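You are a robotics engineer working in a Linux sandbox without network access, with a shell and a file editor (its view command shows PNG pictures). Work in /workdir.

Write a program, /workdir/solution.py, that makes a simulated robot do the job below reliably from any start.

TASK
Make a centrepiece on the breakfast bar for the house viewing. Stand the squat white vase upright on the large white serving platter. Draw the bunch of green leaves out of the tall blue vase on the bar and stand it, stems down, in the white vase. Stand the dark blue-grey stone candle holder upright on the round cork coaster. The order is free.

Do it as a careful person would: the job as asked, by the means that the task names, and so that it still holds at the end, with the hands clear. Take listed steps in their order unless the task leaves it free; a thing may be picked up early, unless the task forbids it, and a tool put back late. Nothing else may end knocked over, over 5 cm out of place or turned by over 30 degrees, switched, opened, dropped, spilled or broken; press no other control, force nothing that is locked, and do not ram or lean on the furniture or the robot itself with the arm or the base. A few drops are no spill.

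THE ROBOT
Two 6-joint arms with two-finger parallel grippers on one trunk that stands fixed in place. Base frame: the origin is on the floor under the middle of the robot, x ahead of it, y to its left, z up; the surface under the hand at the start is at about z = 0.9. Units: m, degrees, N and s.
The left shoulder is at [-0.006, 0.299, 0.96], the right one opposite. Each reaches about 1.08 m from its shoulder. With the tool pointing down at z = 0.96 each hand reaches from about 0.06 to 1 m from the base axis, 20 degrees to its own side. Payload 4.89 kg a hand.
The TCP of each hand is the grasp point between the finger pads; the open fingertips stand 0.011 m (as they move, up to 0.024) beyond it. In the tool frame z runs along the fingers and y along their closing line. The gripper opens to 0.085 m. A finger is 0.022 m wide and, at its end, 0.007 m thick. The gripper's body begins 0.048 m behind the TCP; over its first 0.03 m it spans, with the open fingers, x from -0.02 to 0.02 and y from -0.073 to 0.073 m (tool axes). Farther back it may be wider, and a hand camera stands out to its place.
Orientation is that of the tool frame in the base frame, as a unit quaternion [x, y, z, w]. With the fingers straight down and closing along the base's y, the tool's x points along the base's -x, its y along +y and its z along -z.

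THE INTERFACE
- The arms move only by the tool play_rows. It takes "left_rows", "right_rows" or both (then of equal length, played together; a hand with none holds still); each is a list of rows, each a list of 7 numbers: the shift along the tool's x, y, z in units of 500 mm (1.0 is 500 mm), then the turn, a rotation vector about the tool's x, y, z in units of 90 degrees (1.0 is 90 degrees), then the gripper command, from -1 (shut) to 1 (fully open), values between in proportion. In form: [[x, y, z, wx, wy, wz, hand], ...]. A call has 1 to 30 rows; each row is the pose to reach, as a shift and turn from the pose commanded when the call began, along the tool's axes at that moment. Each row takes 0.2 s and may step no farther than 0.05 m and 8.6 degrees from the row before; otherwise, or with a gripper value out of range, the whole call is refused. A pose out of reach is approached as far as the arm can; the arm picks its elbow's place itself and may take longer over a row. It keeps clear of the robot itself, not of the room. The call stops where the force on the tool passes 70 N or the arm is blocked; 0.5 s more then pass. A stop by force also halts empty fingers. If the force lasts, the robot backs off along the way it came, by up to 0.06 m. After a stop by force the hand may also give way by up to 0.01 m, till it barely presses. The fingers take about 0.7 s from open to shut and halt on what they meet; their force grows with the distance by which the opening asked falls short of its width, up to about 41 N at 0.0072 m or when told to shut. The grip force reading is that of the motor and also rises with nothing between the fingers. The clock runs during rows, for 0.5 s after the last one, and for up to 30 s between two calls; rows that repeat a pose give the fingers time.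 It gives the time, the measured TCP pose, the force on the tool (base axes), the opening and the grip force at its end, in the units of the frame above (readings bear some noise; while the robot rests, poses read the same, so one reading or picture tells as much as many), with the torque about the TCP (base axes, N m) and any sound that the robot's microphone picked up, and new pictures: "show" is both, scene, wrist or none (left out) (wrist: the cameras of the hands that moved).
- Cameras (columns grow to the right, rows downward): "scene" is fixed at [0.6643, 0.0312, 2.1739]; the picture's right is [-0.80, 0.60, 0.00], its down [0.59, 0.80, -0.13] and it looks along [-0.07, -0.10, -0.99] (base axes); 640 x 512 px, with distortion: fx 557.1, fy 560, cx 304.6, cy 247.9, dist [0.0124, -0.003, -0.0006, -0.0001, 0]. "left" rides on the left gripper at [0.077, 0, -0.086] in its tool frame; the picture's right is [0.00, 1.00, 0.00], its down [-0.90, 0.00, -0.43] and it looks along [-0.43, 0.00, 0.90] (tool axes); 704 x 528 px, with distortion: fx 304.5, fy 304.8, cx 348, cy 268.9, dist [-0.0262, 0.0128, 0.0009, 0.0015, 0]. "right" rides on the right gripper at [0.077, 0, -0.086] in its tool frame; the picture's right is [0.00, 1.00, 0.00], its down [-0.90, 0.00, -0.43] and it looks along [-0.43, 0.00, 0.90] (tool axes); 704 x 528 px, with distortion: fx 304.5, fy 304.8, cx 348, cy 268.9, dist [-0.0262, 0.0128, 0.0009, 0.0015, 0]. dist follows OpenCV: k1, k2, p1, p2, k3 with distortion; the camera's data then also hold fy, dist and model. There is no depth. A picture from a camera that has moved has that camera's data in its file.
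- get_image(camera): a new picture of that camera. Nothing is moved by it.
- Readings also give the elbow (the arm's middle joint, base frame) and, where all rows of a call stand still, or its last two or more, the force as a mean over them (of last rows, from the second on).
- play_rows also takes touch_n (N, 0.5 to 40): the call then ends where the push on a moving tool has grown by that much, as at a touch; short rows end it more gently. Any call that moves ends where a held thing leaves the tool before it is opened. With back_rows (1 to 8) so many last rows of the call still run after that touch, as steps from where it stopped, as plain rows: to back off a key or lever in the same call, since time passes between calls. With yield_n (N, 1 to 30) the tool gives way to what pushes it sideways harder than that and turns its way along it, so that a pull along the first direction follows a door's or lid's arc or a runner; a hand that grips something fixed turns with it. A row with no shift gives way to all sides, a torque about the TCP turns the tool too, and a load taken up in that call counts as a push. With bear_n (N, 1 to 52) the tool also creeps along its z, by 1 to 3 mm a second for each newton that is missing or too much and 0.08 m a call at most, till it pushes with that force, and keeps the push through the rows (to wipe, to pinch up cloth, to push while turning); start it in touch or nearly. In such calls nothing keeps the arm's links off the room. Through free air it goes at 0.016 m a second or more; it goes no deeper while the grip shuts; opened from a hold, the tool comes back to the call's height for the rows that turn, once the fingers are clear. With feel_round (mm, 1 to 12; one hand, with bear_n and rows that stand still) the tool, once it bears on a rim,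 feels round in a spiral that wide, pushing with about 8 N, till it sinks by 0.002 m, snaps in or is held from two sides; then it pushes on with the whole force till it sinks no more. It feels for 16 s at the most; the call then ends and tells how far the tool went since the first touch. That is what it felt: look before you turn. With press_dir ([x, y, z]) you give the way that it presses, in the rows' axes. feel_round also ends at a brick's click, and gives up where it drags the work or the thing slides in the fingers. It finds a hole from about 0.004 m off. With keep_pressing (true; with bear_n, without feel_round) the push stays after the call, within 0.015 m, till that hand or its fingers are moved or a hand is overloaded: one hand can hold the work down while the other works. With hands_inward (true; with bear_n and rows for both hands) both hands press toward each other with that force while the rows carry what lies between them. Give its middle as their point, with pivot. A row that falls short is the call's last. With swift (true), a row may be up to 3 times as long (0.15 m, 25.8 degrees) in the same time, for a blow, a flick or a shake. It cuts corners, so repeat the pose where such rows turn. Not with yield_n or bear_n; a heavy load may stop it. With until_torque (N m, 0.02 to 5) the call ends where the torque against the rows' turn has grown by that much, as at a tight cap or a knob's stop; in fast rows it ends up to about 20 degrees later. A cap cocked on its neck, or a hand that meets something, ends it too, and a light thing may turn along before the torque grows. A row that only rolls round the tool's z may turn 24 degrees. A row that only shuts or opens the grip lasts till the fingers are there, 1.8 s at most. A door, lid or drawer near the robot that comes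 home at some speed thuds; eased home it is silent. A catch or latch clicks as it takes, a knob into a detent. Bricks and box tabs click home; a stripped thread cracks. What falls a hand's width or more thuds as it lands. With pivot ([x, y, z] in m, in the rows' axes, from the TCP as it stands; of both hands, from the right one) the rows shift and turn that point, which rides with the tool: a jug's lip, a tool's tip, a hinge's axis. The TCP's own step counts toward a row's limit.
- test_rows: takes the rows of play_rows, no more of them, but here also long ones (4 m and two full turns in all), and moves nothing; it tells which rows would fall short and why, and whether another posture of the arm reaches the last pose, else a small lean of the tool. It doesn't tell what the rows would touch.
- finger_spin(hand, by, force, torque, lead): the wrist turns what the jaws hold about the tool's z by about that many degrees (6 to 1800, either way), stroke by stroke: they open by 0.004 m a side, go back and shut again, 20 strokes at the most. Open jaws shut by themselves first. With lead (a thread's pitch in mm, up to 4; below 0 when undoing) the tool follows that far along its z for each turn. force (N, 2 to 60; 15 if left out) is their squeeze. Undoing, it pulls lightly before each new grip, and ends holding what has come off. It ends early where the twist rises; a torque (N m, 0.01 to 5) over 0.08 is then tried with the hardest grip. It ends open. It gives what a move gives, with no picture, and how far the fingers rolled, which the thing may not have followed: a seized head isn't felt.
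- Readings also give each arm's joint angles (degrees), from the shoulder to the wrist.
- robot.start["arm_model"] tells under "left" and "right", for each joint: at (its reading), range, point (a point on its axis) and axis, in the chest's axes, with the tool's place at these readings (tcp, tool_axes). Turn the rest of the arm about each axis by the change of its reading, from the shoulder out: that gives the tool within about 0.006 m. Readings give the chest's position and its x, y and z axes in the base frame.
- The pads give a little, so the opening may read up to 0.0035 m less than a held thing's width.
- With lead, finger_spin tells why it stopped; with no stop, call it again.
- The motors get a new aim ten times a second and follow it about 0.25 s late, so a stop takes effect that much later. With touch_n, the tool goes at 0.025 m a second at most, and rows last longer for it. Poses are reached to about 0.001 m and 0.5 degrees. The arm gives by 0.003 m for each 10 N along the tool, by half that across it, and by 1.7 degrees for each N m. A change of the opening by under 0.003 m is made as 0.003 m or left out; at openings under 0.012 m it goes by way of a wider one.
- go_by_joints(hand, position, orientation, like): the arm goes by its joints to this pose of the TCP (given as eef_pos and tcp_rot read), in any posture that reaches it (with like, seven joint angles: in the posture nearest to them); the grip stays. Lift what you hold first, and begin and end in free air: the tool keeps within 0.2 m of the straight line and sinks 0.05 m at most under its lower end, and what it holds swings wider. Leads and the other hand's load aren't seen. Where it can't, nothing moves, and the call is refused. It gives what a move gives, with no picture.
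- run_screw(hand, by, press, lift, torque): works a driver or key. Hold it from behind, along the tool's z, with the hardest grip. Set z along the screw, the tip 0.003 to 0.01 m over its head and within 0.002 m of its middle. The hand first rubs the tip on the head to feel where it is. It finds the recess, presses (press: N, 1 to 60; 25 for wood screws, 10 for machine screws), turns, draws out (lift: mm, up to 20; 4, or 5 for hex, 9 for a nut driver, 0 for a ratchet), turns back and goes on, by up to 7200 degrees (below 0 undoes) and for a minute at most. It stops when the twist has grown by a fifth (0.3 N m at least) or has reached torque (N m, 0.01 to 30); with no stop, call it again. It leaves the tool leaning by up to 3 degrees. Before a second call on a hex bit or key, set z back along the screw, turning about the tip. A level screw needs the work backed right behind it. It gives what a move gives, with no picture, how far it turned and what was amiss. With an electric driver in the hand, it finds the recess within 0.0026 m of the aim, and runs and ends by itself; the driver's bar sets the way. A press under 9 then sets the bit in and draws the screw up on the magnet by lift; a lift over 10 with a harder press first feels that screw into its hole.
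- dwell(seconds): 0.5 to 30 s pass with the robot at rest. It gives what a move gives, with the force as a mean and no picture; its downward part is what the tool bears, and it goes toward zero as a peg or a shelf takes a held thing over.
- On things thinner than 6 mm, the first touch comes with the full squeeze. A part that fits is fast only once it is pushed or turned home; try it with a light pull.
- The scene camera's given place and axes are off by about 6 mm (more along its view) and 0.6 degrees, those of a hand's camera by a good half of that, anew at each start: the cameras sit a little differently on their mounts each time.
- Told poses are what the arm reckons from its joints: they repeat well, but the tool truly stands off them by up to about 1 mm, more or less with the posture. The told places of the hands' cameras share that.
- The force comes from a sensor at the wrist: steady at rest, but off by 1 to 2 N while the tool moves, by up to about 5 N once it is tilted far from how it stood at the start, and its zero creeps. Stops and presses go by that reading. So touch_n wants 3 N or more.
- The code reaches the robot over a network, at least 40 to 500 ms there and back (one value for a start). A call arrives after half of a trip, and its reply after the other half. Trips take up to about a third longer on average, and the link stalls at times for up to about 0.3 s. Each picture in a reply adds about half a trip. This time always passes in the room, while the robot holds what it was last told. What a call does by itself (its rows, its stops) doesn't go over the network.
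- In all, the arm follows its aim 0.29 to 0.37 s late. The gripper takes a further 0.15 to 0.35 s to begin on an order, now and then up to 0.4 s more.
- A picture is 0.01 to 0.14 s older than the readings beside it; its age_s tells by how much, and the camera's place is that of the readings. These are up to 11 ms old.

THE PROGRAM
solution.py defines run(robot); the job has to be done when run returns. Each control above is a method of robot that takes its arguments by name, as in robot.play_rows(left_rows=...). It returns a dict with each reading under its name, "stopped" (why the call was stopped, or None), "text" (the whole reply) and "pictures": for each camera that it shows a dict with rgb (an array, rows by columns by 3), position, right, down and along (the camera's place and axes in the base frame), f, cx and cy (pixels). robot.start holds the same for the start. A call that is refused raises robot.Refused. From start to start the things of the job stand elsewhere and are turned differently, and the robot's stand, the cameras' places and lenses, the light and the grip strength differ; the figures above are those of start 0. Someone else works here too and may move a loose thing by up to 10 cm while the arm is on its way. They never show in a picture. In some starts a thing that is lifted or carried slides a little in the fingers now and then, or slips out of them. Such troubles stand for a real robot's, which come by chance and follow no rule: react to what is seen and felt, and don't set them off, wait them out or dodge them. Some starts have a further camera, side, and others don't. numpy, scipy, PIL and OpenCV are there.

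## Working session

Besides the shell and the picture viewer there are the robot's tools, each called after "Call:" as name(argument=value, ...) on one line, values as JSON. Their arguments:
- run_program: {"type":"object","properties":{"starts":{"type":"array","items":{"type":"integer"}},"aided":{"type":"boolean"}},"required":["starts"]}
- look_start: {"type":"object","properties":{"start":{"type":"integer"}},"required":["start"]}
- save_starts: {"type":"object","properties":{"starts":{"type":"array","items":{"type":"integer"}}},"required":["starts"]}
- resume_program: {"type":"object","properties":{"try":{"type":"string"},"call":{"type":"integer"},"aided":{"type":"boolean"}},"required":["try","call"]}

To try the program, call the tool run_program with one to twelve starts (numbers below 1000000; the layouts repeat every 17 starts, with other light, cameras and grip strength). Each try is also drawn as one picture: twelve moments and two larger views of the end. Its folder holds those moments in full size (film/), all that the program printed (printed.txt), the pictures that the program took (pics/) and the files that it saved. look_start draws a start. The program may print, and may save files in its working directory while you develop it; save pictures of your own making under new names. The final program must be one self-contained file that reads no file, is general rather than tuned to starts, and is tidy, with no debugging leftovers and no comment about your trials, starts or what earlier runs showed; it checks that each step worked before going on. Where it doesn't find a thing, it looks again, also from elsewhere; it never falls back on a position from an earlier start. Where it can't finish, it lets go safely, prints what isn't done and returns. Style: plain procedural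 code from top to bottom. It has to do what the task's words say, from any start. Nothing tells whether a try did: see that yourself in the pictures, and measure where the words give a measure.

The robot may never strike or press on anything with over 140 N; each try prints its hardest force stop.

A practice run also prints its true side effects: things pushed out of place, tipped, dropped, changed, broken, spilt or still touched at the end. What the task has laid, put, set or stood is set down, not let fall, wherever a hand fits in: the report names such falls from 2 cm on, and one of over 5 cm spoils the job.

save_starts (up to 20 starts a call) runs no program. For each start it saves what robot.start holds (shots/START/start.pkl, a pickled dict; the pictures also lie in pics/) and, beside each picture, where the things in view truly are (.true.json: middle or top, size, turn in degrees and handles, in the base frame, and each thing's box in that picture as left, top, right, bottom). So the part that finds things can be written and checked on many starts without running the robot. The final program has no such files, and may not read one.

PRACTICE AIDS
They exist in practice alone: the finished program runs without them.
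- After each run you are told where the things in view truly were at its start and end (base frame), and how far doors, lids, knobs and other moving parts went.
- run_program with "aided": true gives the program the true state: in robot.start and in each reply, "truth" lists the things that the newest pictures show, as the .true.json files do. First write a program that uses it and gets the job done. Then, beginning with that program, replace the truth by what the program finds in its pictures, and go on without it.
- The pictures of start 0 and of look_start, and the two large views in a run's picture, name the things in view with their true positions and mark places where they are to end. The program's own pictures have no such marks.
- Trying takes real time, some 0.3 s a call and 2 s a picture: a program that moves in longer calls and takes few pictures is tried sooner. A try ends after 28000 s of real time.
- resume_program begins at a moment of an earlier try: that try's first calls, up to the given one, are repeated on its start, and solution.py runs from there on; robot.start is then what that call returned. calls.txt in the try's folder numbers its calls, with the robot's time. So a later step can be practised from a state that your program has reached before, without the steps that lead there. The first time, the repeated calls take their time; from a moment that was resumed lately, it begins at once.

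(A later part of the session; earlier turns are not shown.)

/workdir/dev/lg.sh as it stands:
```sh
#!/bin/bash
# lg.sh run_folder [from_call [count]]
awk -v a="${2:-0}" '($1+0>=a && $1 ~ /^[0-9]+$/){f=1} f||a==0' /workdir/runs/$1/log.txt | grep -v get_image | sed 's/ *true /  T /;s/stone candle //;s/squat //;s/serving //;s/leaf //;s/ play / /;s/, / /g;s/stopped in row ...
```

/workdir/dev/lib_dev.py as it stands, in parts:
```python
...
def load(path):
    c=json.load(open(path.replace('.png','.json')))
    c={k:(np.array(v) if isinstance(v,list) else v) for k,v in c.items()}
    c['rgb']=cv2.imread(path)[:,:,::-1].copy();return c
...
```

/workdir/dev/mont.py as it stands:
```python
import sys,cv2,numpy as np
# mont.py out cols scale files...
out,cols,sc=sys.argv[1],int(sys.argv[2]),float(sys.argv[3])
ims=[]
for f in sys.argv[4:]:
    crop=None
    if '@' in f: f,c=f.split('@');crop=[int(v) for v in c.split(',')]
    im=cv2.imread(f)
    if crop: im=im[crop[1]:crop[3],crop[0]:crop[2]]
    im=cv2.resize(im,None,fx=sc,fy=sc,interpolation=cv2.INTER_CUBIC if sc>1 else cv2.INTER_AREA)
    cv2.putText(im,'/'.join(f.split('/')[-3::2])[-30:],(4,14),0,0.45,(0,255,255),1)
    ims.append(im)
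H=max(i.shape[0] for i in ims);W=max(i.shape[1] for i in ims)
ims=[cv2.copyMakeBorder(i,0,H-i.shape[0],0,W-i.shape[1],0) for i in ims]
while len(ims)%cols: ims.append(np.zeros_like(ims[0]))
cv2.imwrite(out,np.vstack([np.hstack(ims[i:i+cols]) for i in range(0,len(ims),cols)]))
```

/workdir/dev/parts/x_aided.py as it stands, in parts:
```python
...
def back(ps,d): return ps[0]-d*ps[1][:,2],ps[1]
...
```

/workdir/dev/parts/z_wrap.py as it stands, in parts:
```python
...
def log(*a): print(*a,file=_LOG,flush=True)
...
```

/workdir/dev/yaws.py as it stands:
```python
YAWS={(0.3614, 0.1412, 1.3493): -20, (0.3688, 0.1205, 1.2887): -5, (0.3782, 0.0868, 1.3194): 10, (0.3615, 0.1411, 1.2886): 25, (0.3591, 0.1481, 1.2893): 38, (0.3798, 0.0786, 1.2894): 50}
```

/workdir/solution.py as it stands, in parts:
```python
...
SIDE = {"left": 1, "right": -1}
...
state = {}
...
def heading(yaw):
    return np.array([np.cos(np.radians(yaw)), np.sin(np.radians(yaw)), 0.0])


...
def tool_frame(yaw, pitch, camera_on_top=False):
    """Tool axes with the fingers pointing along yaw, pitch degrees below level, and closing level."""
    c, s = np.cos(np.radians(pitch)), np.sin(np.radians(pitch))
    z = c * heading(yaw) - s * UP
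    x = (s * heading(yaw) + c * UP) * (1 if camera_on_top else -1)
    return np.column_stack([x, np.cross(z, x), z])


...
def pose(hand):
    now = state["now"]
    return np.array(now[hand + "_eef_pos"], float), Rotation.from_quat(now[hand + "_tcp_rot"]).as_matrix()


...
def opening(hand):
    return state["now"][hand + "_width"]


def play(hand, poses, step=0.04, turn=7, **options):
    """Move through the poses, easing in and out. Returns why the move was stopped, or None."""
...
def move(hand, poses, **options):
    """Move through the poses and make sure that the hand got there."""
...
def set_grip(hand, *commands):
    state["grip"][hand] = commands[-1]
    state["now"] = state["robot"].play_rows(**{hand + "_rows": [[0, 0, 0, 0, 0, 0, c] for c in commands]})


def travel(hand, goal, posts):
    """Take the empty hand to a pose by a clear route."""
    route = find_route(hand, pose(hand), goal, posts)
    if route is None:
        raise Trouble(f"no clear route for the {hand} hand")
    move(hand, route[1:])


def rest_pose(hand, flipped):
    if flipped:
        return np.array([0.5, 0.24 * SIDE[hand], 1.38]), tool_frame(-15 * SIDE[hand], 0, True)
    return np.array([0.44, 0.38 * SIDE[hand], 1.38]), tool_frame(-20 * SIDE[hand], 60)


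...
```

```bash
cd /workdir && for s in 1 2 3 4 5; do W=90 dev/lg.sh 011_start$s 5 | grep -v -E "tealight|cpu|platter|holder|T vase|coaster"; echo; done; ls runs/011_start2/pics/*.png | xargs -n1 basename | tr '\n' ' '
```

```text
5 11.6 right 5 [0.7177 -0.3161 1.141] F [1.1 1.1 -1.3] w 0.0851 0.1 wrist touch STOP touch
  T bunch [0.749 -0.319 1.092] -88.0 10 0.892
SHORT -20 0.043
7 13.4 right 3 [0.7173 -0.3153 1.1407] F [-0.8 2.3 -0.7] w 0.0357 2.2   STOP the held thin
  T bunch [0.756 -0.329 1.103] -88.0 10 0.899
  T tall vase [0.758 -0.332 1.013] -90.0 0 0.9
  T bunch [0.757 -0.329 1.102] -88.0 10 0.898
  T tall vase [0.759 -0.332 1.013] -90.0 1 0.9
9 15.2 right 5 [0.7163 -0.3153 1.1906] F [-2.7 1.3 -3.0] w 0.0095 26.1 wrist  
  T bunch [0.763 -0.322 1.161] -59.0 6 0.965
  T tall vase [0.758 -0.332 1.013] -88.0 0 0.9
11 20.0 right 20 [0.6186 -0.2142 1.4008] F [1.5 1.0 -1.9] w 0.0028 21.4 wrist  
  T bunch [0.666 -0.215 1.372] -34.0 11 1.17

5 12.7 right 5 [0.7813 -0.3288 1.1414] F [-1.2 -1.3 0.9] w 0.0853 0.5 wrist touch STOP tou
  T bunch [0.808 -0.32 1.093] -103.0 5 0.899
SHORT -5 0.027
7 15.4 right 3 [0.78 -0.3288 1.1415] F [-3.5 -2.1 1.3] w 0.0744 27.8   
  T bunch [0.808 -0.318 1.093] -102.0 6 0.898
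  T tall vase [0.809 -0.331 1.013] -90.0 0 0.9
9 17.3 right 5 [0.7806 -0.3291 1.1912] F [-2.5 -1.9 -0.8] w 0.0744 27.6 wrist  
  T bunch [0.808 -0.318 1.143] -101.0 6 0.948
  T tall vase [0.808 -0.331 1.013] -90.0 0 0.9
11 22.3 right 20 [0.6817 -0.2279 1.4014] F [0.4 -1.8 0.0] w 0.0735 25.1 wrist  
  T bunch [0.706 -0.217 1.352] -102.0 8 1.154

5 14.0 right 5 [0.7381 -0.3347 1.1406] F [0.9 4.3 1.3] w 0.0851 0.1 wrist touch STOP touch
  T bunch [0.759 -0.321 1.095] -86.0 5 0.903
  T tall vase [0.76 -0.331 1.014] -90.0 1 0.9
  T bunch [0.758 -0.321 1.095] -86.0 6 0.902
SHORT 10 0.02
7 17.0 right 3 [0.7378 -0.3349 1.1403] F [-1.2 3.3 0.9] w 0.0716 21.7   
  T bunch [0.762 -0.318 1.095] -87.0 4 0.902
  T tall vase [0.761 -0.33 1.014] -89.0 2 0.899
9 19.5 right 5 [0.738 -0.3346 1.19] F [1.6 4.3 -0.8] w 0.0713 20.1 wrist  
  T bunch [0.763 -0.318 1.145] -87.0 4 0.953
  T tall vase [0.758 -0.331 1.013] -89.0 0 0.9
11 25.1 right 20 [0.6388 -0.2354 1.4005] F [1.5 4.1 -0.2] w 0.07 22.1 wrist  
  T bunch [0.66 -0.219 1.355] -87.0 8 1.157

5 12.0 right 5 [0.7171 -0.3004 1.1425] F [-1.8 -2.4 3.6] w 0.0852 0.1 wrist touch STOP tou
  T bunch [0.761 -0.269 1.094] -90.0 3 0.904
  T tall vase [0.76 -0.279 1.014] -90.0 1 0.899
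SHORT 25 0.045
7 15.4 right 3 [0.7164 -0.3007 1.1415] F [-3.7 -3.2 3.5] w 0.012 44.3   
  T bunch [0.759 -0.266 1.108] -103.0 3 0.919
  T tall vase [0.758 -0.28 1.013] -90.0 0 0.9
9 17.4 right 5 [0.7166 -0.3003 1.1913] F [-1.0 -1.5 2.4] w 0.012 44.0 wrist  
  T bunch [0.759 -0.266 1.158] -103.0 3 0.968
  T tall vase [0.758 -0.281 1.013] -90.0 0 0.9
11 22.4 right 20 [0.6175 -0.2003 1.4018] F [-0.5 -2.7 2.6] w 0.012 43.4 wrist  
  T bunch [0.661 -0.166 1.368] -104.0 3 1.179

5 13.5 right 5 [0.737 -0.2969 1.1404] F [-2.9 -1.1 -0.3] w 0.0853 0.6 wrist touch STOP tou
  T bunch [0.755 -0.274 1.091] -102.0 6 0.894
SHORT 38 0.026
7 16.0 right 3 [0.7351 -0.2978 1.1403] F [-6.4 -1.2 0.0] w 0.0496 32.2   
  T bunch [0.76 -0.268 1.108] -103.0 3 0.918
  T tall vase [0.759 -0.281 1.013] -90.0 0 0.9
9 18.1 right 5 [0.7366 -0.2975 1.1904] F [-3.2 -0.5 -1.5] w 0.0504 32.1 wrist  
  T bunch [0.764 -0.266 1.159] -101.0 1 0.973
  T tall vase [0.758 -0.281 1.013] -90.0 0 0.9
11 23.2 right 20 [0.636 -0.1995 1.401] F [-2.0 -1.1 -0.8] w 0.0496 30.6 wrist  
  T bunch [0.663 -0.17 1.37] -104.0 2 1.182

000_left.png 000_right.png 000_scene.png 001_scene.png 005_right.png 006_right.png 008_left.png 010_left.png 011_right.png 012_left.png 013_right.png 015_left.png 
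```

```bash
cd /workdir && python3 dev/mont.py dev/m.png 4 0.68 runs/011_start2/pics/{005_right,006_right,011_right,012_left}.png runs/011_start3/pics/{005_right,006_right,011_right,012_left}.png runs/011_start5/pics/{005_right,006_right,011_right,012_left}.png
```

```text
[ WARN:0@0.140] global loadsave.cpp:275 findDecoder imread_('runs/011_start3/pics/012_left.png'): can't open/read file: check file path/integrity
Traceback (most recent call last):
  File "/workdir/dev/mont.py", line 10, in <module>
    im=cv2.resize(im,None,fx=sc,fy=sc,interpolation=cv2.INTER_CUBIC if sc>1 else cv2.INTER_AREA)
cv2.error: OpenCV(4.12.0) /io/opencv/modules/imgproc/src/resize.cpp:4208: error: (-215:Assertion failed) !ssize.empty() in function 'resize'
```

View /workdir/dev/m.png

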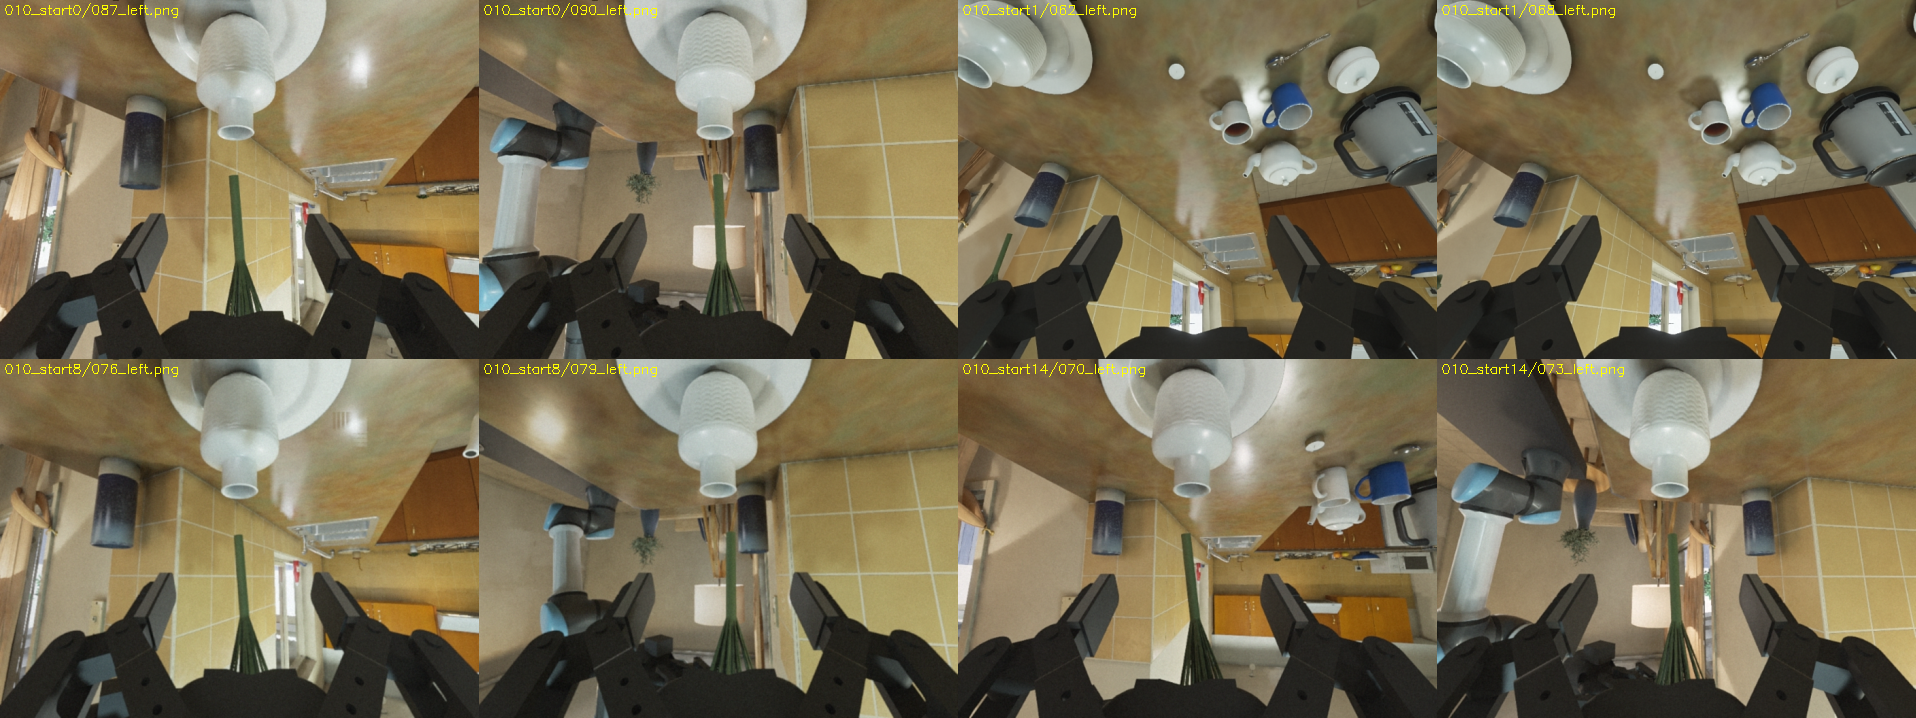

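```bash
cd /workdir && python3 dev/mont.py dev/m.png 4 0.68 $(for s in 2 3 5; do R=($(ls runs/011_start$s/pics/*right.png)); L=($(ls runs/011_start$s/pics/*left.png)); echo ${R[1]} ${R[2]} ${R[3]} ${L[3]}@200,100,560,370; done) && echo ok
```

```text
ok
```

View /workdir/dev/m.png

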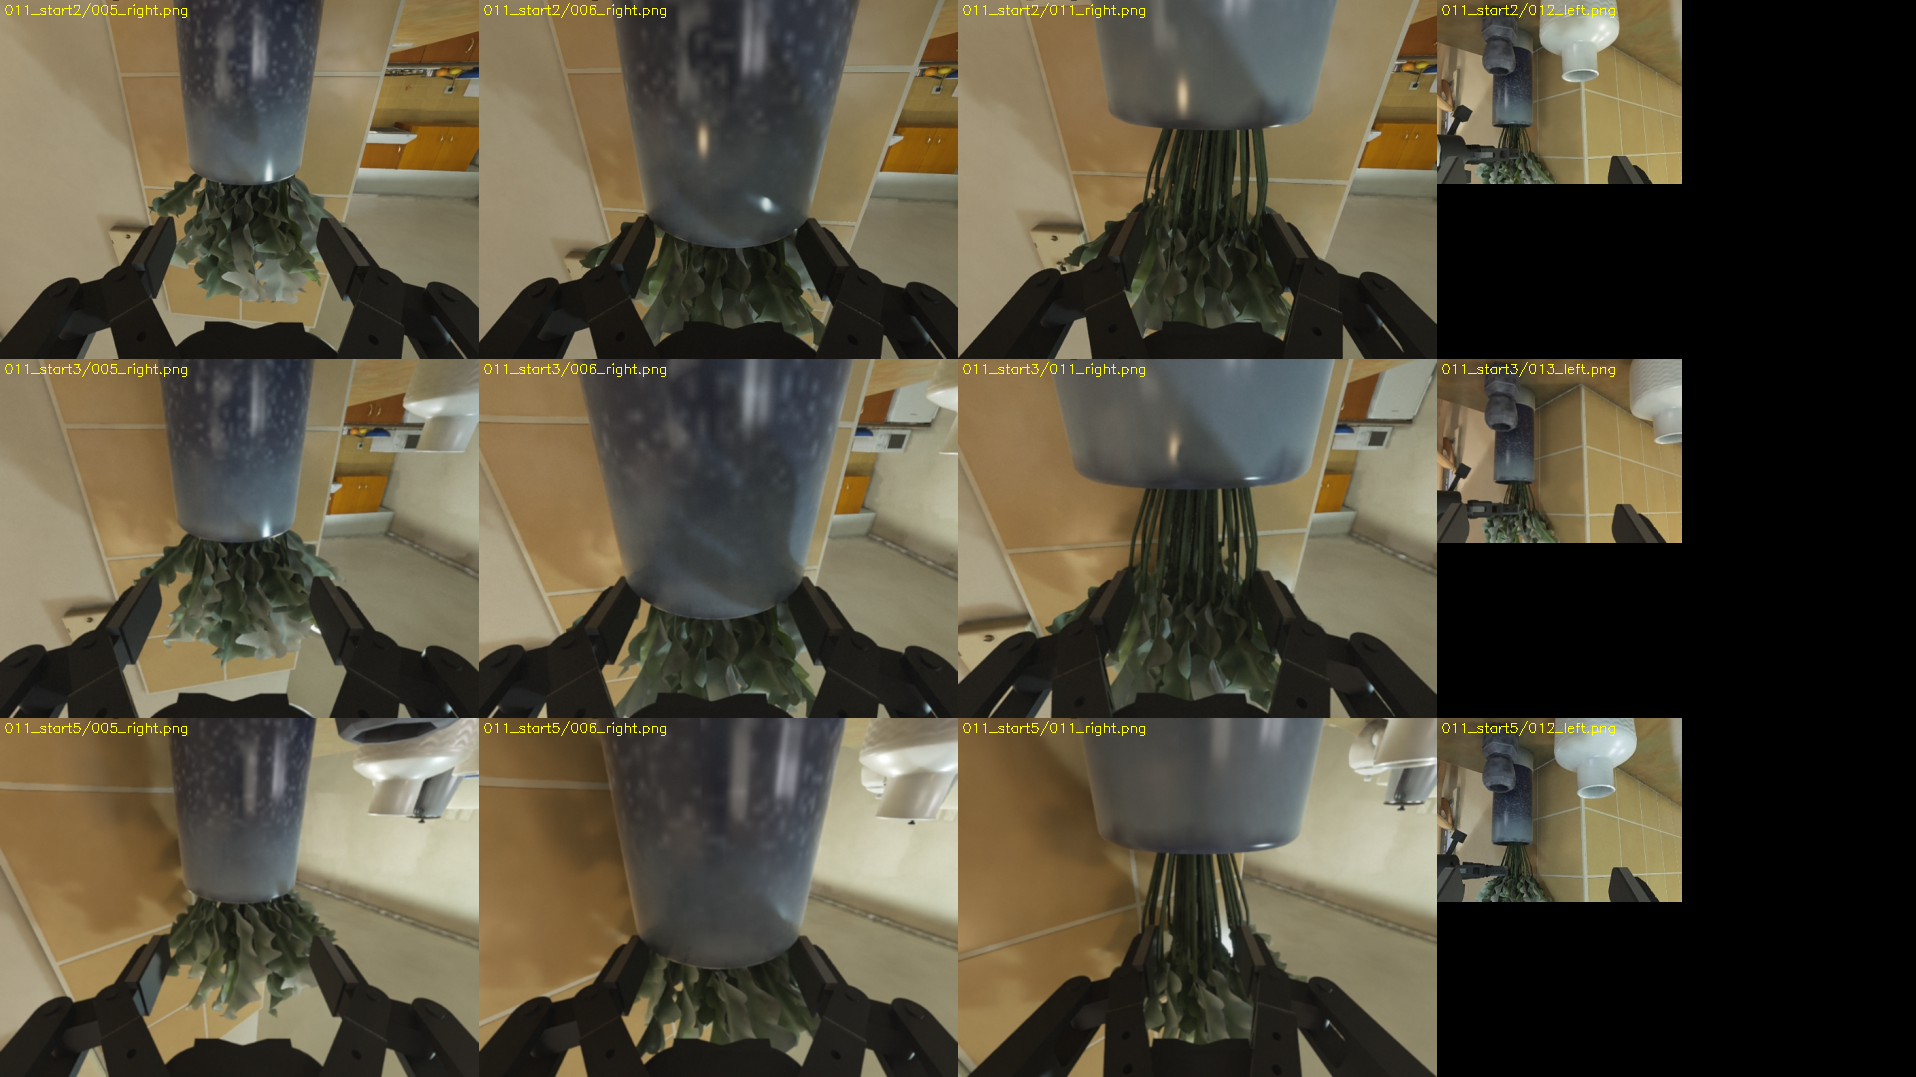

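```bash
cd /workdir && cat > dev/e3.py <<'E'
def tr(name):
    for t in state['robot'].get_image(camera='scene')['truth']:
        if t['name']==name and 'centre' in t: return t
def run(robot):
    d=robot.start
    state.update(robot=robot,now=d,shoulder={h:np.array(d['chest position'])+d['arm_model'][h]['point'][0] for h in SIDE},load={'left':None,'right':None},grip={'left':1,'right':1},at={},t={})
    b0=np.array(tr('leaf bunch')['centre']);c=b0+[0.008,-0.011,0]
    state['wall corner']=c[:2]+[0.077,0.156];P=np.array([(-0.1,0,0.03,0,3),(c[0],c[1],0.1,0.9,1.28),(c[0]-0.074,c[1]+0.059,0.04,0.9,1.02)])
    yaw,off,z,pitch=YAWS[tuple(d['left_eef_pos'])];c[2]=z
    R=tool_frame(yaw,pitch);g=(c+off*heading(yaw+90),R);back=lambda g,k:(g[0]-k*heading(yaw),g[1])
    travel('left',rest_pose('left',False),P)
    travel('right',back(g,0.17),P)
    move('right',[back(g,0.09)])
    def B():
        t=tr('leaf bunch');return f"{(1000*(np.array(t['centre'])-b0-(pose('right')[0]-g[0])*(g is not g0))).round().astype(int)} y{t['yaw']+90:.0f} t{t['tilt']}"
    g0=g
    play('right',[back(g,-0.005)],touch_n=3)
    out=f"RES yaw {yaw} off {off} z {z} p {pitch} short {((c-pose('right')[0])@R[:,2]):.3f} {B()} | "
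    g=pose('right');set_grip('right',-1,-1,-1);set_grip('right',-1)
    out+=f"w {opening('right')} f {state['now']['right_grip_force']} {B()} | "
    play('right',[(g[0]+[0,0,0.05],R)],step=0.02,show='wrist');out+=f"w {opening('right')} "
    play('right',[(g[0]+[-0.02,0,0.15],R),(g[0]+[-0.02,0,0.26],R),(g[0]+[-0.15,0.15,0.26],tool_frame(yaw+20,pitch)),(g[0]+[-0.1,0.1,0.26],R)],step=0.02)
    robot.dwell(seconds=10)
    log(out+f"w {opening('right')} {B()}")
E
cat > dev/sweep.py <<'E'
import pickle,sys
Y={}
for s,y in zip([0,1,2,3,4,5,6,7,9,10,13,16],eval(sys.argv[1])):
    Y[tuple(pickle.load(open(f'/workdir/shots/{s}/start.pkl','rb'))['left_eef_pos'])]=y
open('/workdir/dev/yaws.py','w').write(f'YAWS={Y}\n')
E
python3 dev/sweep.py "[(y,o,1.14,0) for y in (-10,-2,6,14) for o in (-0.005,0,0.005)]"
cat dev/parts/{a_head,b_plan,c_move,d_see}.py dev/yaws.py dev/e3.py dev/parts/z_wrap.py > solution.py
```

```text
(no output)
```

Call:
run_program(starts=[0,1,2,3,4,5,6,7,9,10,13,16], aided=true)

```text
start 0: the program ran to its end; ended at 37 s after 13 calls; force stops 0; side effects: leaf bunch is still touched; picture: runs/012_start0/film.png
truly, at the start (base frame, m): stone candle holder middle [0.684, -0.322, 0.962], turned -68.0 degrees; coaster middle [0.418, 0.405, 0.903], turned -119.0 degrees; squat vase middle [0.924, -0.093, 0.988], turned 112.0 degrees; serving platter middle [0.677, -0.057, 0.912], turned -94.0 degrees; leaf bunch middle [0.75, -0.37, 1.092], turned -90.0 degrees; tealight middle [0.56, 0.24, 0.908], turned -90.0 degrees
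truly, at the end (base frame, m): stone candle holder middle [0.684, -0.322, 0.962], turned -68.0 degrees; coaster middle [0.418, 0.405, 0.903], turned -119.0 degrees; squat vase middle [0.924, -0.093, 0.988], turned 112.0 degrees; serving platter middle [0.677, -0.057, 0.912], turned -94.0 degrees; leaf bunch middle [0.662, -0.278, 1.365], turned -104.0 degrees; tall vase middle [0.759, -0.381, 1.013], turned -91.0 degrees

start 1: the program ran to its end; ended at 33 s after 13 calls; force stops 0; side effects: leaf bunch is still touched; picture: runs/012_start1/film.png
truly, at the start (base frame, m): stone candle holder middle [0.684, -0.272, 0.962], turned -68.0 degrees; coaster middle [0.392, 0.504, 0.903], turned 117.0 degrees; squat vase middle [0.65, -0.015, 0.988], turned -15.0 degrees; serving platter middle [0.377, 0.021, 0.912], turned -65.0 degrees; leaf bunch middle [0.75, -0.32, 1.092], turned -90.0 degrees; white vase top [0.65, -0.015, 0.906], turned -15.0 degrees
truly, at the end (base frame, m): stone candle holder middle [0.684, -0.272, 0.962], turned -68.0 degrees; coaster middle [0.392, 0.504, 0.903], turned 117.0 degrees; squat vase middle [0.65, -0.015, 0.988], turned -15.0 degrees; serving platter middle [0.377, 0.021, 0.912], turned -65.0 degrees; leaf bunch middle [0.657, -0.224, 1.364], turned -90.0 degrees; white vase top [0.65, -0.015, 0.906], turned -15.0 degrees; tall vase middle [0.758, -0.331, 1.013], turned -90.0 degrees

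start 2: the program ran to its end; ended at 34 s after 13 calls; force stops 0; side effects: leaf bunch is still touched; picture: runs/012_start2/film.png
truly, at the start (base frame, m): stone candle holder middle [0.734, -0.272, 0.962], turned -68.0 degrees; coaster middle [0.555, 0.416, 0.903], turned 24.0 degrees; squat vase middle [0.771, -0.095, 0.988], turned -40.0 degrees; serving platter middle [0.49, -0.07, 0.912], turned -156.0 degrees; leaf bunch middle [0.8, -0.32, 1.092], turned -90.0 degrees; white vase top [0.771, -0.095, 0.906], turned -40.0 degrees
truly, at the end (base frame, m): stone candle holder middle [0.734, -0.272, 0.962], turned -68.0 degrees; coaster middle [0.555, 0.416, 0.903], turned 24.0 degrees; squat vase middle [0.771, -0.095, 0.988], turned -40.0 degrees; serving platter middle [0.49, -0.07, 0.912], turned -156.0 degrees; leaf bunch middle [0.717, -0.226, 1.366], turned -82.0 degrees; white vase top [0.771, -0.095, 0.906], turned -40.0 degrees; tall vase middle [0.808, -0.331, 1.013], turned -90.0 degrees

start 3: the program ran to its end; ended at 38 s after 13 calls; force stops 0; side effects: leaf bunch is still touched; picture: runs/012_start3/film.png
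truly, at the start (base frame, m): stone candle holder middle [0.684, -0.272, 0.962], turned -68.0 degrees; coaster middle [0.501, 0.495, 0.903], turned 59.0 degrees; squat vase middle [0.857, -0.018, 0.988], turned -173.0 degrees; serving platter middle [0.433, -0.018, 0.912], turned -100.0 degrees; leaf bunch middle [0.75, -0.32, 1.092], turned -90.0 degrees
truly, at the end (base frame, m): stone candle holder middle [0.684, -0.272, 0.962], turned -68.0 degrees; coaster middle [0.501, 0.495, 0.903], turned 59.0 degrees; squat vase middle [0.857, -0.018, 0.988], turned -173.0 degrees; serving platter middle [0.433, -0.018, 0.912], turned -100.0 degrees; leaf bunch middle [0.666, -0.225, 1.359], turned -100.0 degrees; tall vase middle [0.758, -0.331, 1.013], turned -90.0 degrees

start 4: the program ran to its end; ended at 35 s after 13 calls; force stops 0; side effects: leaf bunch is still touched; picture: runs/012_start4/film.png
truly, at the start (base frame, m): stone candle holder middle [0.684, -0.222, 0.962], turned -68.0 degrees; coaster middle [0.456, 0.4, 0.903], turned 122.0 degrees; squat vase middle [0.738, 0.022, 0.988], turned 67.0 degrees; serving platter middle [0.458, 0.005, 0.912], turned 82.0 degrees; leaf bunch middle [0.75, -0.27, 1.092], turned -90.0 degrees
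truly, at the end (base frame, m): stone candle holder middle [0.684, -0.222, 0.962], turned -68.0 degrees; coaster middle [0.456, 0.4, 0.903], turned 122.0 degrees; squat vase middle [0.738, 0.022, 0.988], turned 67.0 degrees; serving platter middle [0.458, 0.005, 0.912], turned 82.0 degrees; leaf bunch middle [0.668, -0.172, 1.355], turned -100.0 degrees; tall vase middle [0.758, -0.281, 1.013], turned -90.0 degrees

start 5: the program ran to its end; ended at 35 s after 13 calls; force stops 0; side effects: leaf bunch is still touched; picture: runs/012_start5/film.png
truly, at the start (base frame, m): stone candle holder middle [0.684, -0.222, 0.962], turned -68.0 degrees; coaster middle [0.374, 0.41, 0.903], turned 97.0 degrees; squat vase middle [0.735, -0.028, 0.988], turned 19.0 degrees; serving platter middle [0.451, -0.007, 0.912], turned 73.0 degrees; leaf bunch middle [0.75, -0.27, 1.092], turned -90.0 degrees
truly, at the end (base frame, m): stone candle holder middle [0.684, -0.222, 0.962], turned -68.0 degrees; coaster middle [0.374, 0.41, 0.903], turned 97.0 degrees; squat vase middle [0.735, -0.028, 0.988], turned 19.0 degrees; serving platter middle [0.451, -0.007, 0.912], turned 73.0 degrees; leaf bunch middle [0.655, -0.163, 1.359], turned -99.0 degrees; tall vase middle [0.758, -0.281, 1.013], turned -90.0 degrees

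start 6: the program ran to its end; ended at 35 s after 13 calls; force stops 0; side effects: leaf bunch is still touched; picture: runs/012_start6/film.png
truly, at the start (base frame, m): stone candle holder middle [0.734, -0.272, 0.962], turned -68.0 degrees; coaster middle [0.498, 0.292, 0.903], turned 25.0 degrees; squat vase middle [0.917, 0.017, 0.988], turned -59.0 degrees; serving platter middle [0.608, -0.055, 0.912], turned 93.0 degrees; leaf bunch middle [0.8, -0.32, 1.092], turned -90.0 degrees
truly, at the end (base frame, m): stone candle holder middle [0.734, -0.272, 0.962], turned -68.0 degrees; coaster middle [0.498, 0.292, 0.903], turned 25.0 degrees; squat vase middle [0.917, 0.017, 0.988], turned -59.0 degrees; serving platter middle [0.608, -0.055, 0.912], turned 93.0 degrees; leaf bunch middle [0.714, -0.226, 1.365], turned -91.0 degrees; tall vase middle [0.808, -0.331, 1.013], turned -90.0 degrees

start 7: the program ran to its end; ended at 41 s after 13 calls; force stops 0; side effects: leaf bunch is still touched; picture: runs/012_start7/film.png
truly, at the start (base frame, m): stone candle holder middle [0.684, -0.222, 0.962], turned -68.0 degrees; coaster middle [0.444, 0.603, 0.903], turned -116.0 degrees; squat vase middle [0.849, -0.033, 0.988], turned 58.0 degrees; serving platter middle [0.497, 0.078, 0.912], turned 90.0 degrees; leaf bunch middle [0.75, -0.27, 1.092], turned -90.0 degrees
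truly, at the end (base frame, m): stone candle holder middle [0.684, -0.222, 0.962], turned -68.0 degrees; coaster middle [0.444, 0.603, 0.903], turned -116.0 degrees; squat vase middle [0.849, -0.033, 0.988], turned 58.0 degrees; serving platter middle [0.497, 0.078, 0.912], turned 90.0 degrees; leaf bunch middle [0.66, -0.174, 1.365], turned -91.0 degrees; tall vase middle [0.758, -0.28, 1.013], turned -91.0 degrees

start 9: the program ran to its end; ended at 35 s after 13 calls; force stops 0; side effects: leaf bunch is still touched; picture: runs/012_start9/film.png
truly, at the start (base frame, m): stone candle holder middle [0.734, -0.272, 0.962], turned -68.0 degrees; coaster middle [0.631, 0.188, 0.903], turned 18.0 degrees; squat vase middle [0.766, -0.033, 0.988], turned 18.0 degrees; serving platter middle [0.413, 0.126, 0.912], turned 89.0 degrees; leaf bunch middle [0.8, -0.32, 1.092], turned -90.0 degrees; white vase top [0.766, -0.033, 0.906], turned 18.0 degrees
truly, at the end (base frame, m): stone candle holder middle [0.734, -0.272, 0.962], turned -68.0 degrees; coaster middle [0.631, 0.188, 0.903], turned 18.0 degrees; squat vase middle [0.766, -0.033, 0.988], turned 18.0 degrees; serving platter middle [0.413, 0.126, 0.912], turned 89.0 degrees; leaf bunch middle [0.714, -0.211, 1.359], turned -92.0 degrees; white vase top [0.766, -0.033, 0.906], turned 18.0 degrees; tall vase middle [0.808, -0.331, 1.013], turned -90.0 degrees

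start 10: the program ran to its end; ended at 34 s after 13 calls; force stops 0; side effects: leaf bunch is still touched; picture: runs/012_start10/film.png
truly, at the start (base frame, m): stone candle holder middle [0.684, -0.222, 0.962], turned -68.0 degrees; coaster middle [0.45, 0.553, 0.903], turned 64.0 degrees; squat vase middle [0.658, 0.044, 0.988], turned -99.0 degrees; serving platter middle [0.375, 0.146, 0.912], turned -100.0 degrees; leaf bunch middle [0.75, -0.27, 1.092], turned -90.0 degrees
truly, at the end (base frame, m): stone candle holder middle [0.684, -0.222, 0.962], turned -68.0 degrees; coaster middle [0.45, 0.553, 0.903], turned 64.0 degrees; squat vase middle [0.658, 0.044, 0.988], turned -99.0 degrees; serving platter middle [0.375, 0.146, 0.912], turned -100.0 degrees; leaf bunch middle [0.661, -0.166, 1.359], turned -103.0 degrees; tall vase middle [0.758, -0.281, 1.013], turned -90.0 degrees

start 13: the program ran to its end; ended at 38 s after 13 calls; force stops 0; side effects: leaf bunch is still touched; picture: runs/012_start13/film.png
truly, at the start (base frame, m): stone candle holder middle [0.734, -0.272, 0.962], turned -68.0 degrees; coaster middle [0.518, 0.341, 0.903], turned 97.0 degrees; squat vase middle [0.888, -0.084, 0.988], turned -5.0 degrees; serving platter middle [0.448, -0.101, 0.912], turned 23.0 degrees; leaf bunch middle [0.8, -0.32, 1.092], turned -90.0 degrees
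truly, at the end (base frame, m): stone candle holder middle [0.734, -0.272, 0.962], turned -68.0 degrees; coaster middle [0.518, 0.341, 0.903], turned 97.0 degrees; squat vase middle [0.888, -0.084, 0.988], turned -5.0 degrees; serving platter middle [0.448, -0.101, 0.912], turned 23.0 degrees; leaf bunch middle [0.709, -0.22, 1.356], turned -84.0 degrees; tall vase middle [0.808, -0.331, 1.013], turned -90.0 degrees

start 16: the program ran to its end; ended at 35 s after 13 calls; force stops 0; side effects: leaf bunch is still touched; picture: runs/012_start16/film.png
truly, at the start (base frame, m): stone candle holder middle [0.684, -0.322, 0.962], turned -68.0 degrees; coaster middle [0.46, 0.44, 0.903], turned -151.0 degrees; squat vase middle [0.779, -0.162, 0.988], turned -173.0 degrees; serving platter middle [0.454, 0.01, 0.912], turned -96.0 degrees; leaf bunch middle [0.75, -0.37, 1.092], turned -90.0 degrees; white vase top [0.779, -0.162, 0.906], turned -173.0 degrees; tealight middle [0.56, 0.24, 0.908], turned -90.0 degrees
truly, at the end (base frame, m): stone candle holder middle [0.684, -0.322, 0.962], turned -68.0 degrees; coaster middle [0.46, 0.44, 0.903], turned -151.0 degrees; squat vase middle [0.779, -0.162, 0.988], turned -173.0 degrees; serving platter middle [0.454, 0.01, 0.912], turned -96.0 degrees; leaf bunch middle [0.655, -0.266, 1.355], turned -84.0 degrees; white vase top [0.779, -0.162, 0.906], turned -173.0 degrees; tall vase middle [0.758, -0.381, 1.013], turned -90.0 degrees
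```

```bash
cd /workdir && for s in 0 1 2 3 4 5 6 7 9 10 13 16; do grep -h -E "RES|Error|Trouble" runs/012_start$s/log.txt; done
```

```text
RES yaw -10 off -0.005 z 1.14 p 0 short 0.026 [ 8 -2  1] y-12 t3 | w 0.0603 f 36.2 [12 -7 13] y-13 t1 | w 0.0596 w 0.0596 [11 -8 13] y-14 t2
RES yaw -10 off 0 z 1.14 p 0 short 0.034 [-1 -1  1] y-2 t10 | w 0.05 f 23.8 [ 8 -3 10] y-1 t7 | w 0.05 w 0.0497 [ 6 -3 11] y0 t9
RES yaw -10 off 0.005 z 1.14 p 0 short 0.035 [ 0 -6 -1] y4 t10 | w 0.0505 f 28.6 [11  0 10] y0 t6 | w 0.0381 w 0.0316 [17 -6 14] y8 t6
RES yaw -2 off -0.005 z 1.14 p 0 short 0.023 [ 8 -2  1] y-4 t5 | w 0.072 f 22.3 [12 -4  3] y-6 t5 | w 0.0707 w 0.0677 [ 5 -3  4] y-10 t13
RES yaw -2 off 0 z 1.14 p 0 short 0.023 [ 8 -2  1] y-6 t3 | w 0.072 f 41.2 [ 8 -3  1] y-9 t6 | w 0.0715 w 0.0708 [ 7 -2  0] y-10 t10
RES yaw -2 off 0.005 z 1.14 p 0 short 0.035 [-1 -4 -1] y0 t10 | w 0.0651 f 31.6 [5 5 5] y-8 t8 | w 0.0651 w 0.0636 [2 7 6] y-9 t12
RES yaw 6 off -0.005 z 1.14 p 0 short 0.021 [ 9 -1  2] y4 t4 | w 0.0605 f 40.1 [12 -6 12] y0 t4 | w 0.0601 w 0.0601 [11 -7 12] y-1 t5
RES yaw 6 off 0 z 1.14 p 0 short 0.021 [10 -1  1] y1 t4 | w 0.0596 f 36.2 [11 -2 12] y0 t4 | w 0.0596 w 0.0584 [ 9 -4 12] y-1 t8
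RES yaw 6 off 0.005 z 1.14 p 0 short 0.020 [ 2 -2  1] y1 t9 | w 0.0679 f 32.1 [13  7  6] y-1 t5 | w 0.0679 w 0.0671 [8 8 5] y-2 t8
RES yaw 14 off -0.005 z 1.14 p 0 short 0.050 [ 8 -1  1] y-7 t4 | w 0.0479 f 40.5 [ 6 -2  1] y-8 t7 | w 0.0479 w 0.038 [6 3 5] y-13 t13
RES yaw 14 off 0 z 1.14 p 0 short 0.020 [8 0 2] y7 t5 | w 0.0708 f 19.4 [10  0  2] y7 t5 | w 0.0703 w 0.0693 [6 0 2] y6 t11
RES yaw 14 off 0.005 z 1.14 p 0 short 0.020 [-2 -3  0] y10 t11 | w 0.0693 f 23.7 [9 4 3] y6 t6 | w 0.0687 w 0.0669 [3 4 2] y6 t13
```

```bash
cd /workdir; ls runs/010_start8/pics/*.png | xargs -n1 basename | tr '\n' ' '; python3 dev/mont.py dev/m.png 4 0.68 $(ls runs/010_start8/pics/*{left,right}.png | sort | sed -n '3,4p;6,7p;8,9p;11,12p;13,14p;17p;19p')
```

```text
000_left.png 000_right.png 000_scene.png 001_scene.png 003_left.png 006_right.png 007_scene.png 008_scene.png 011_left.png 012_scene.png 014_scene.png 016_left.png 017_scene.png 018_left.png 022_left.png 023_left.png 025_scene.png 026_left.png 029_left.png 032_left.png 033_scene.png 034_scene.png 037_left.png 038_scene.png 039_left.png 043_left.png 044_left.png 046_left.png 047_scene.png 048_left.png 052_left.png 055_left.png 056_scene.png 062_right.png 063_scene.png 064_right.png 068_right.png 069_right.png 071_left.png 072_scene.png 073_right.png 073_scene.png 074_scene.png 076_left.png 079_left.png 
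```

View /workdir/dev/m.png

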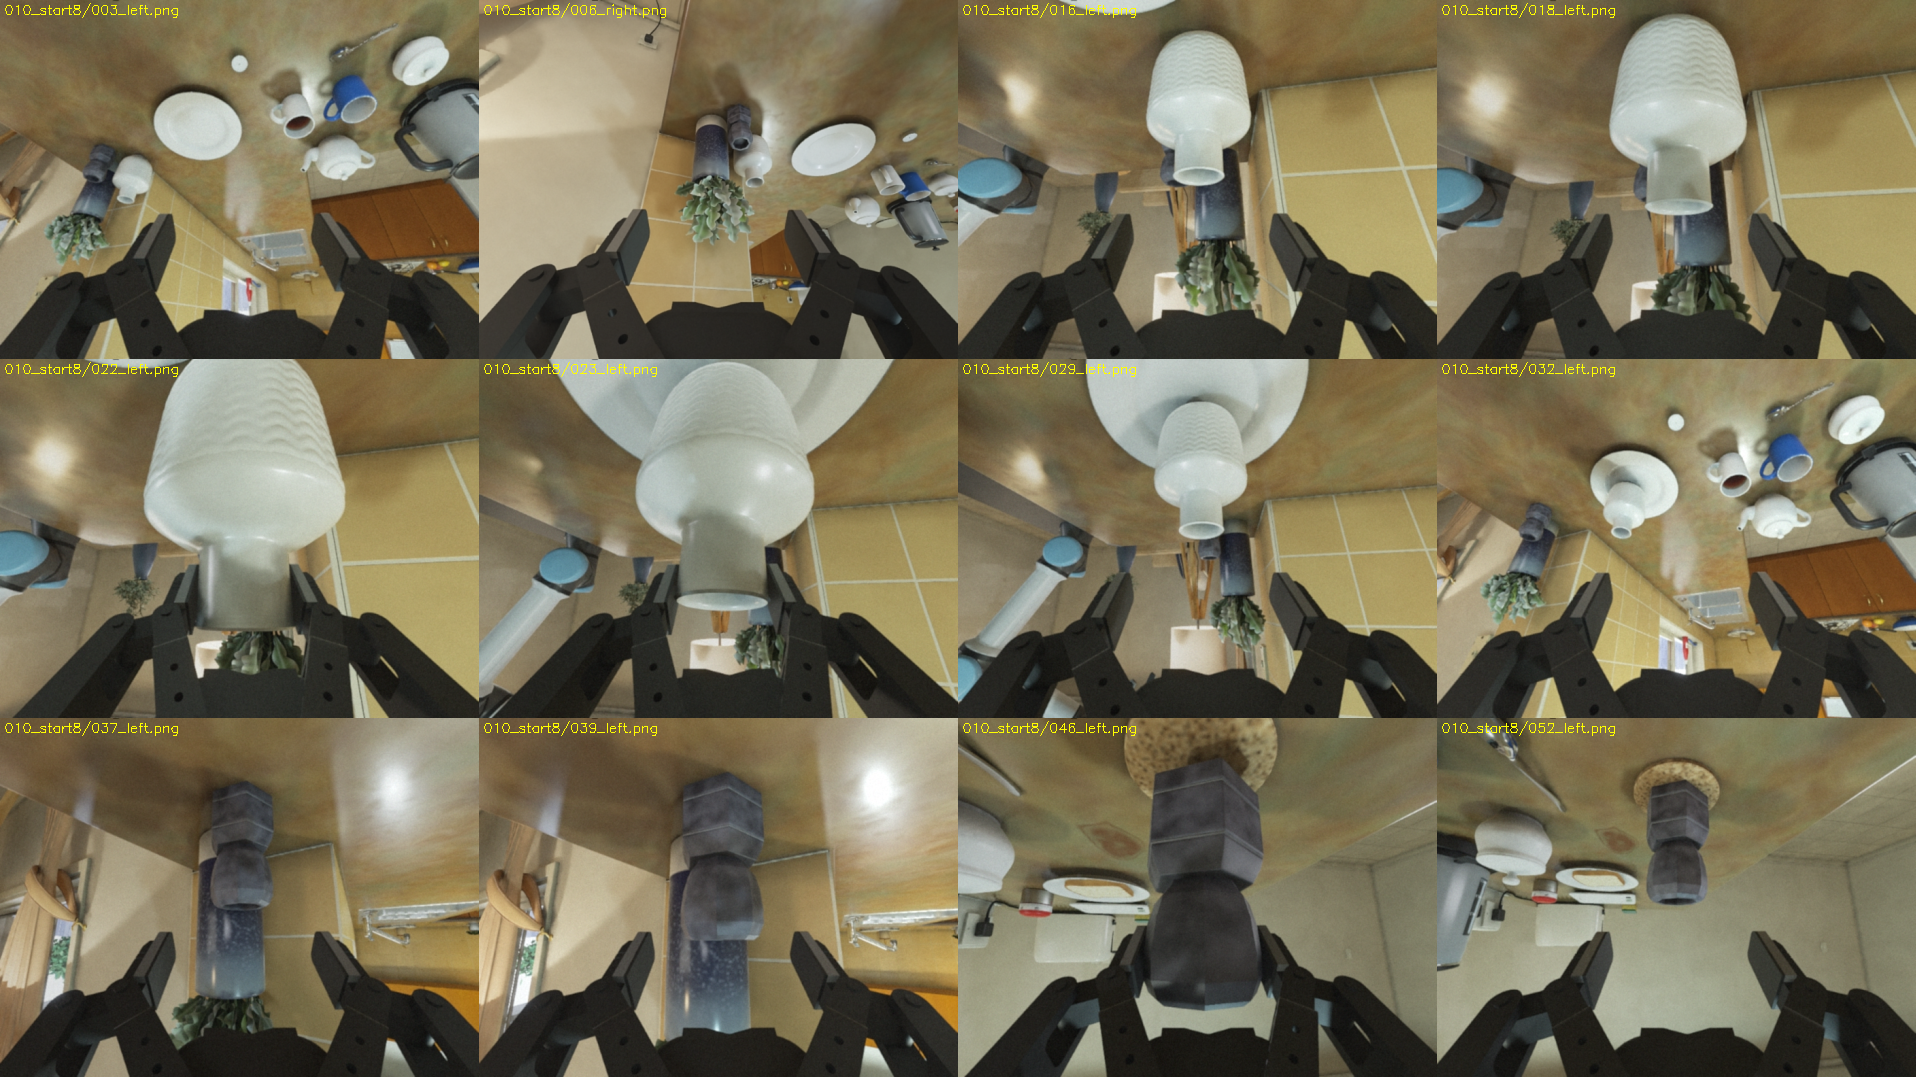

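```bash
cd /workdir && cat runs/010_start8/pics/016_left.json; ls runs/010_start8/pics | head -8; python3 - <<'E'
import pickle
r=pickle.load(open('/workdir/runs/010_start8/replies.pkl','rb'))
print(r[14].keys(), r[14]['text'][:300]); print([k for k in r if 'truth' in r[k]])
E
head -18 runs/010_start8/calls.txt | tr '\n' ';'
```

```text
{"position": [0.7862, 0.1397, 1.1502], "right": [0.9844, -0.1758, -0.0036], "down": [-0.0545, -0.3248, 0.9442], "along": [-0.1672, -0.9293, -0.3293], "f": 304.5, "cx": 348.0, "cy": 268.9, "fy": 304.8, "dist": [-0.0262, 0.0128, 0.0009, 0.0015, 0], "model": "radial", "age_s": 0.038}000_left.json
000_left.png
000_right.json
000_right.png
000_scene.json
000_scene.png
001_scene.json
001_scene.png
dict_keys(['stopped', 'text', 'taken', 'truth']) taken
[0, 1, 2, 3, 4, 5, 6, 7, 8, 9, 10, 11, 12, 13, 14, 15, 16, 17, 18, 19, 20, 21, 22, 23, 24, 25, 26, 27, 28, 29, 30, 31, 32, 33, 34, 35, 36, 37, 38, 39, 40, 41, 42, 43, 44, 45, 46, 49, 50, 51, 52, 53, 54, 55, 56, 57, 58, 59, 60, 61, 62, 63, 64, 65]
1 0.2 s get_image;2 3.1 s play_rows;3 3.5 s get_image;4 6.4 s play_rows;5 6.7 s get_image;6 7.2 s get_image;7 8.2 s get_image;8 13.2 s play_rows;9 13.5 s get_image;10 13.9 s get_image;11 18.9 s dwell;12 19.2 s get_image;13 23.4 s play_rows;14 23.7 s get_image;15 24.1 s get_image;16 26.2 s play_rows;17 28.4 s play_rows;18 30.4 s play_rows;
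```

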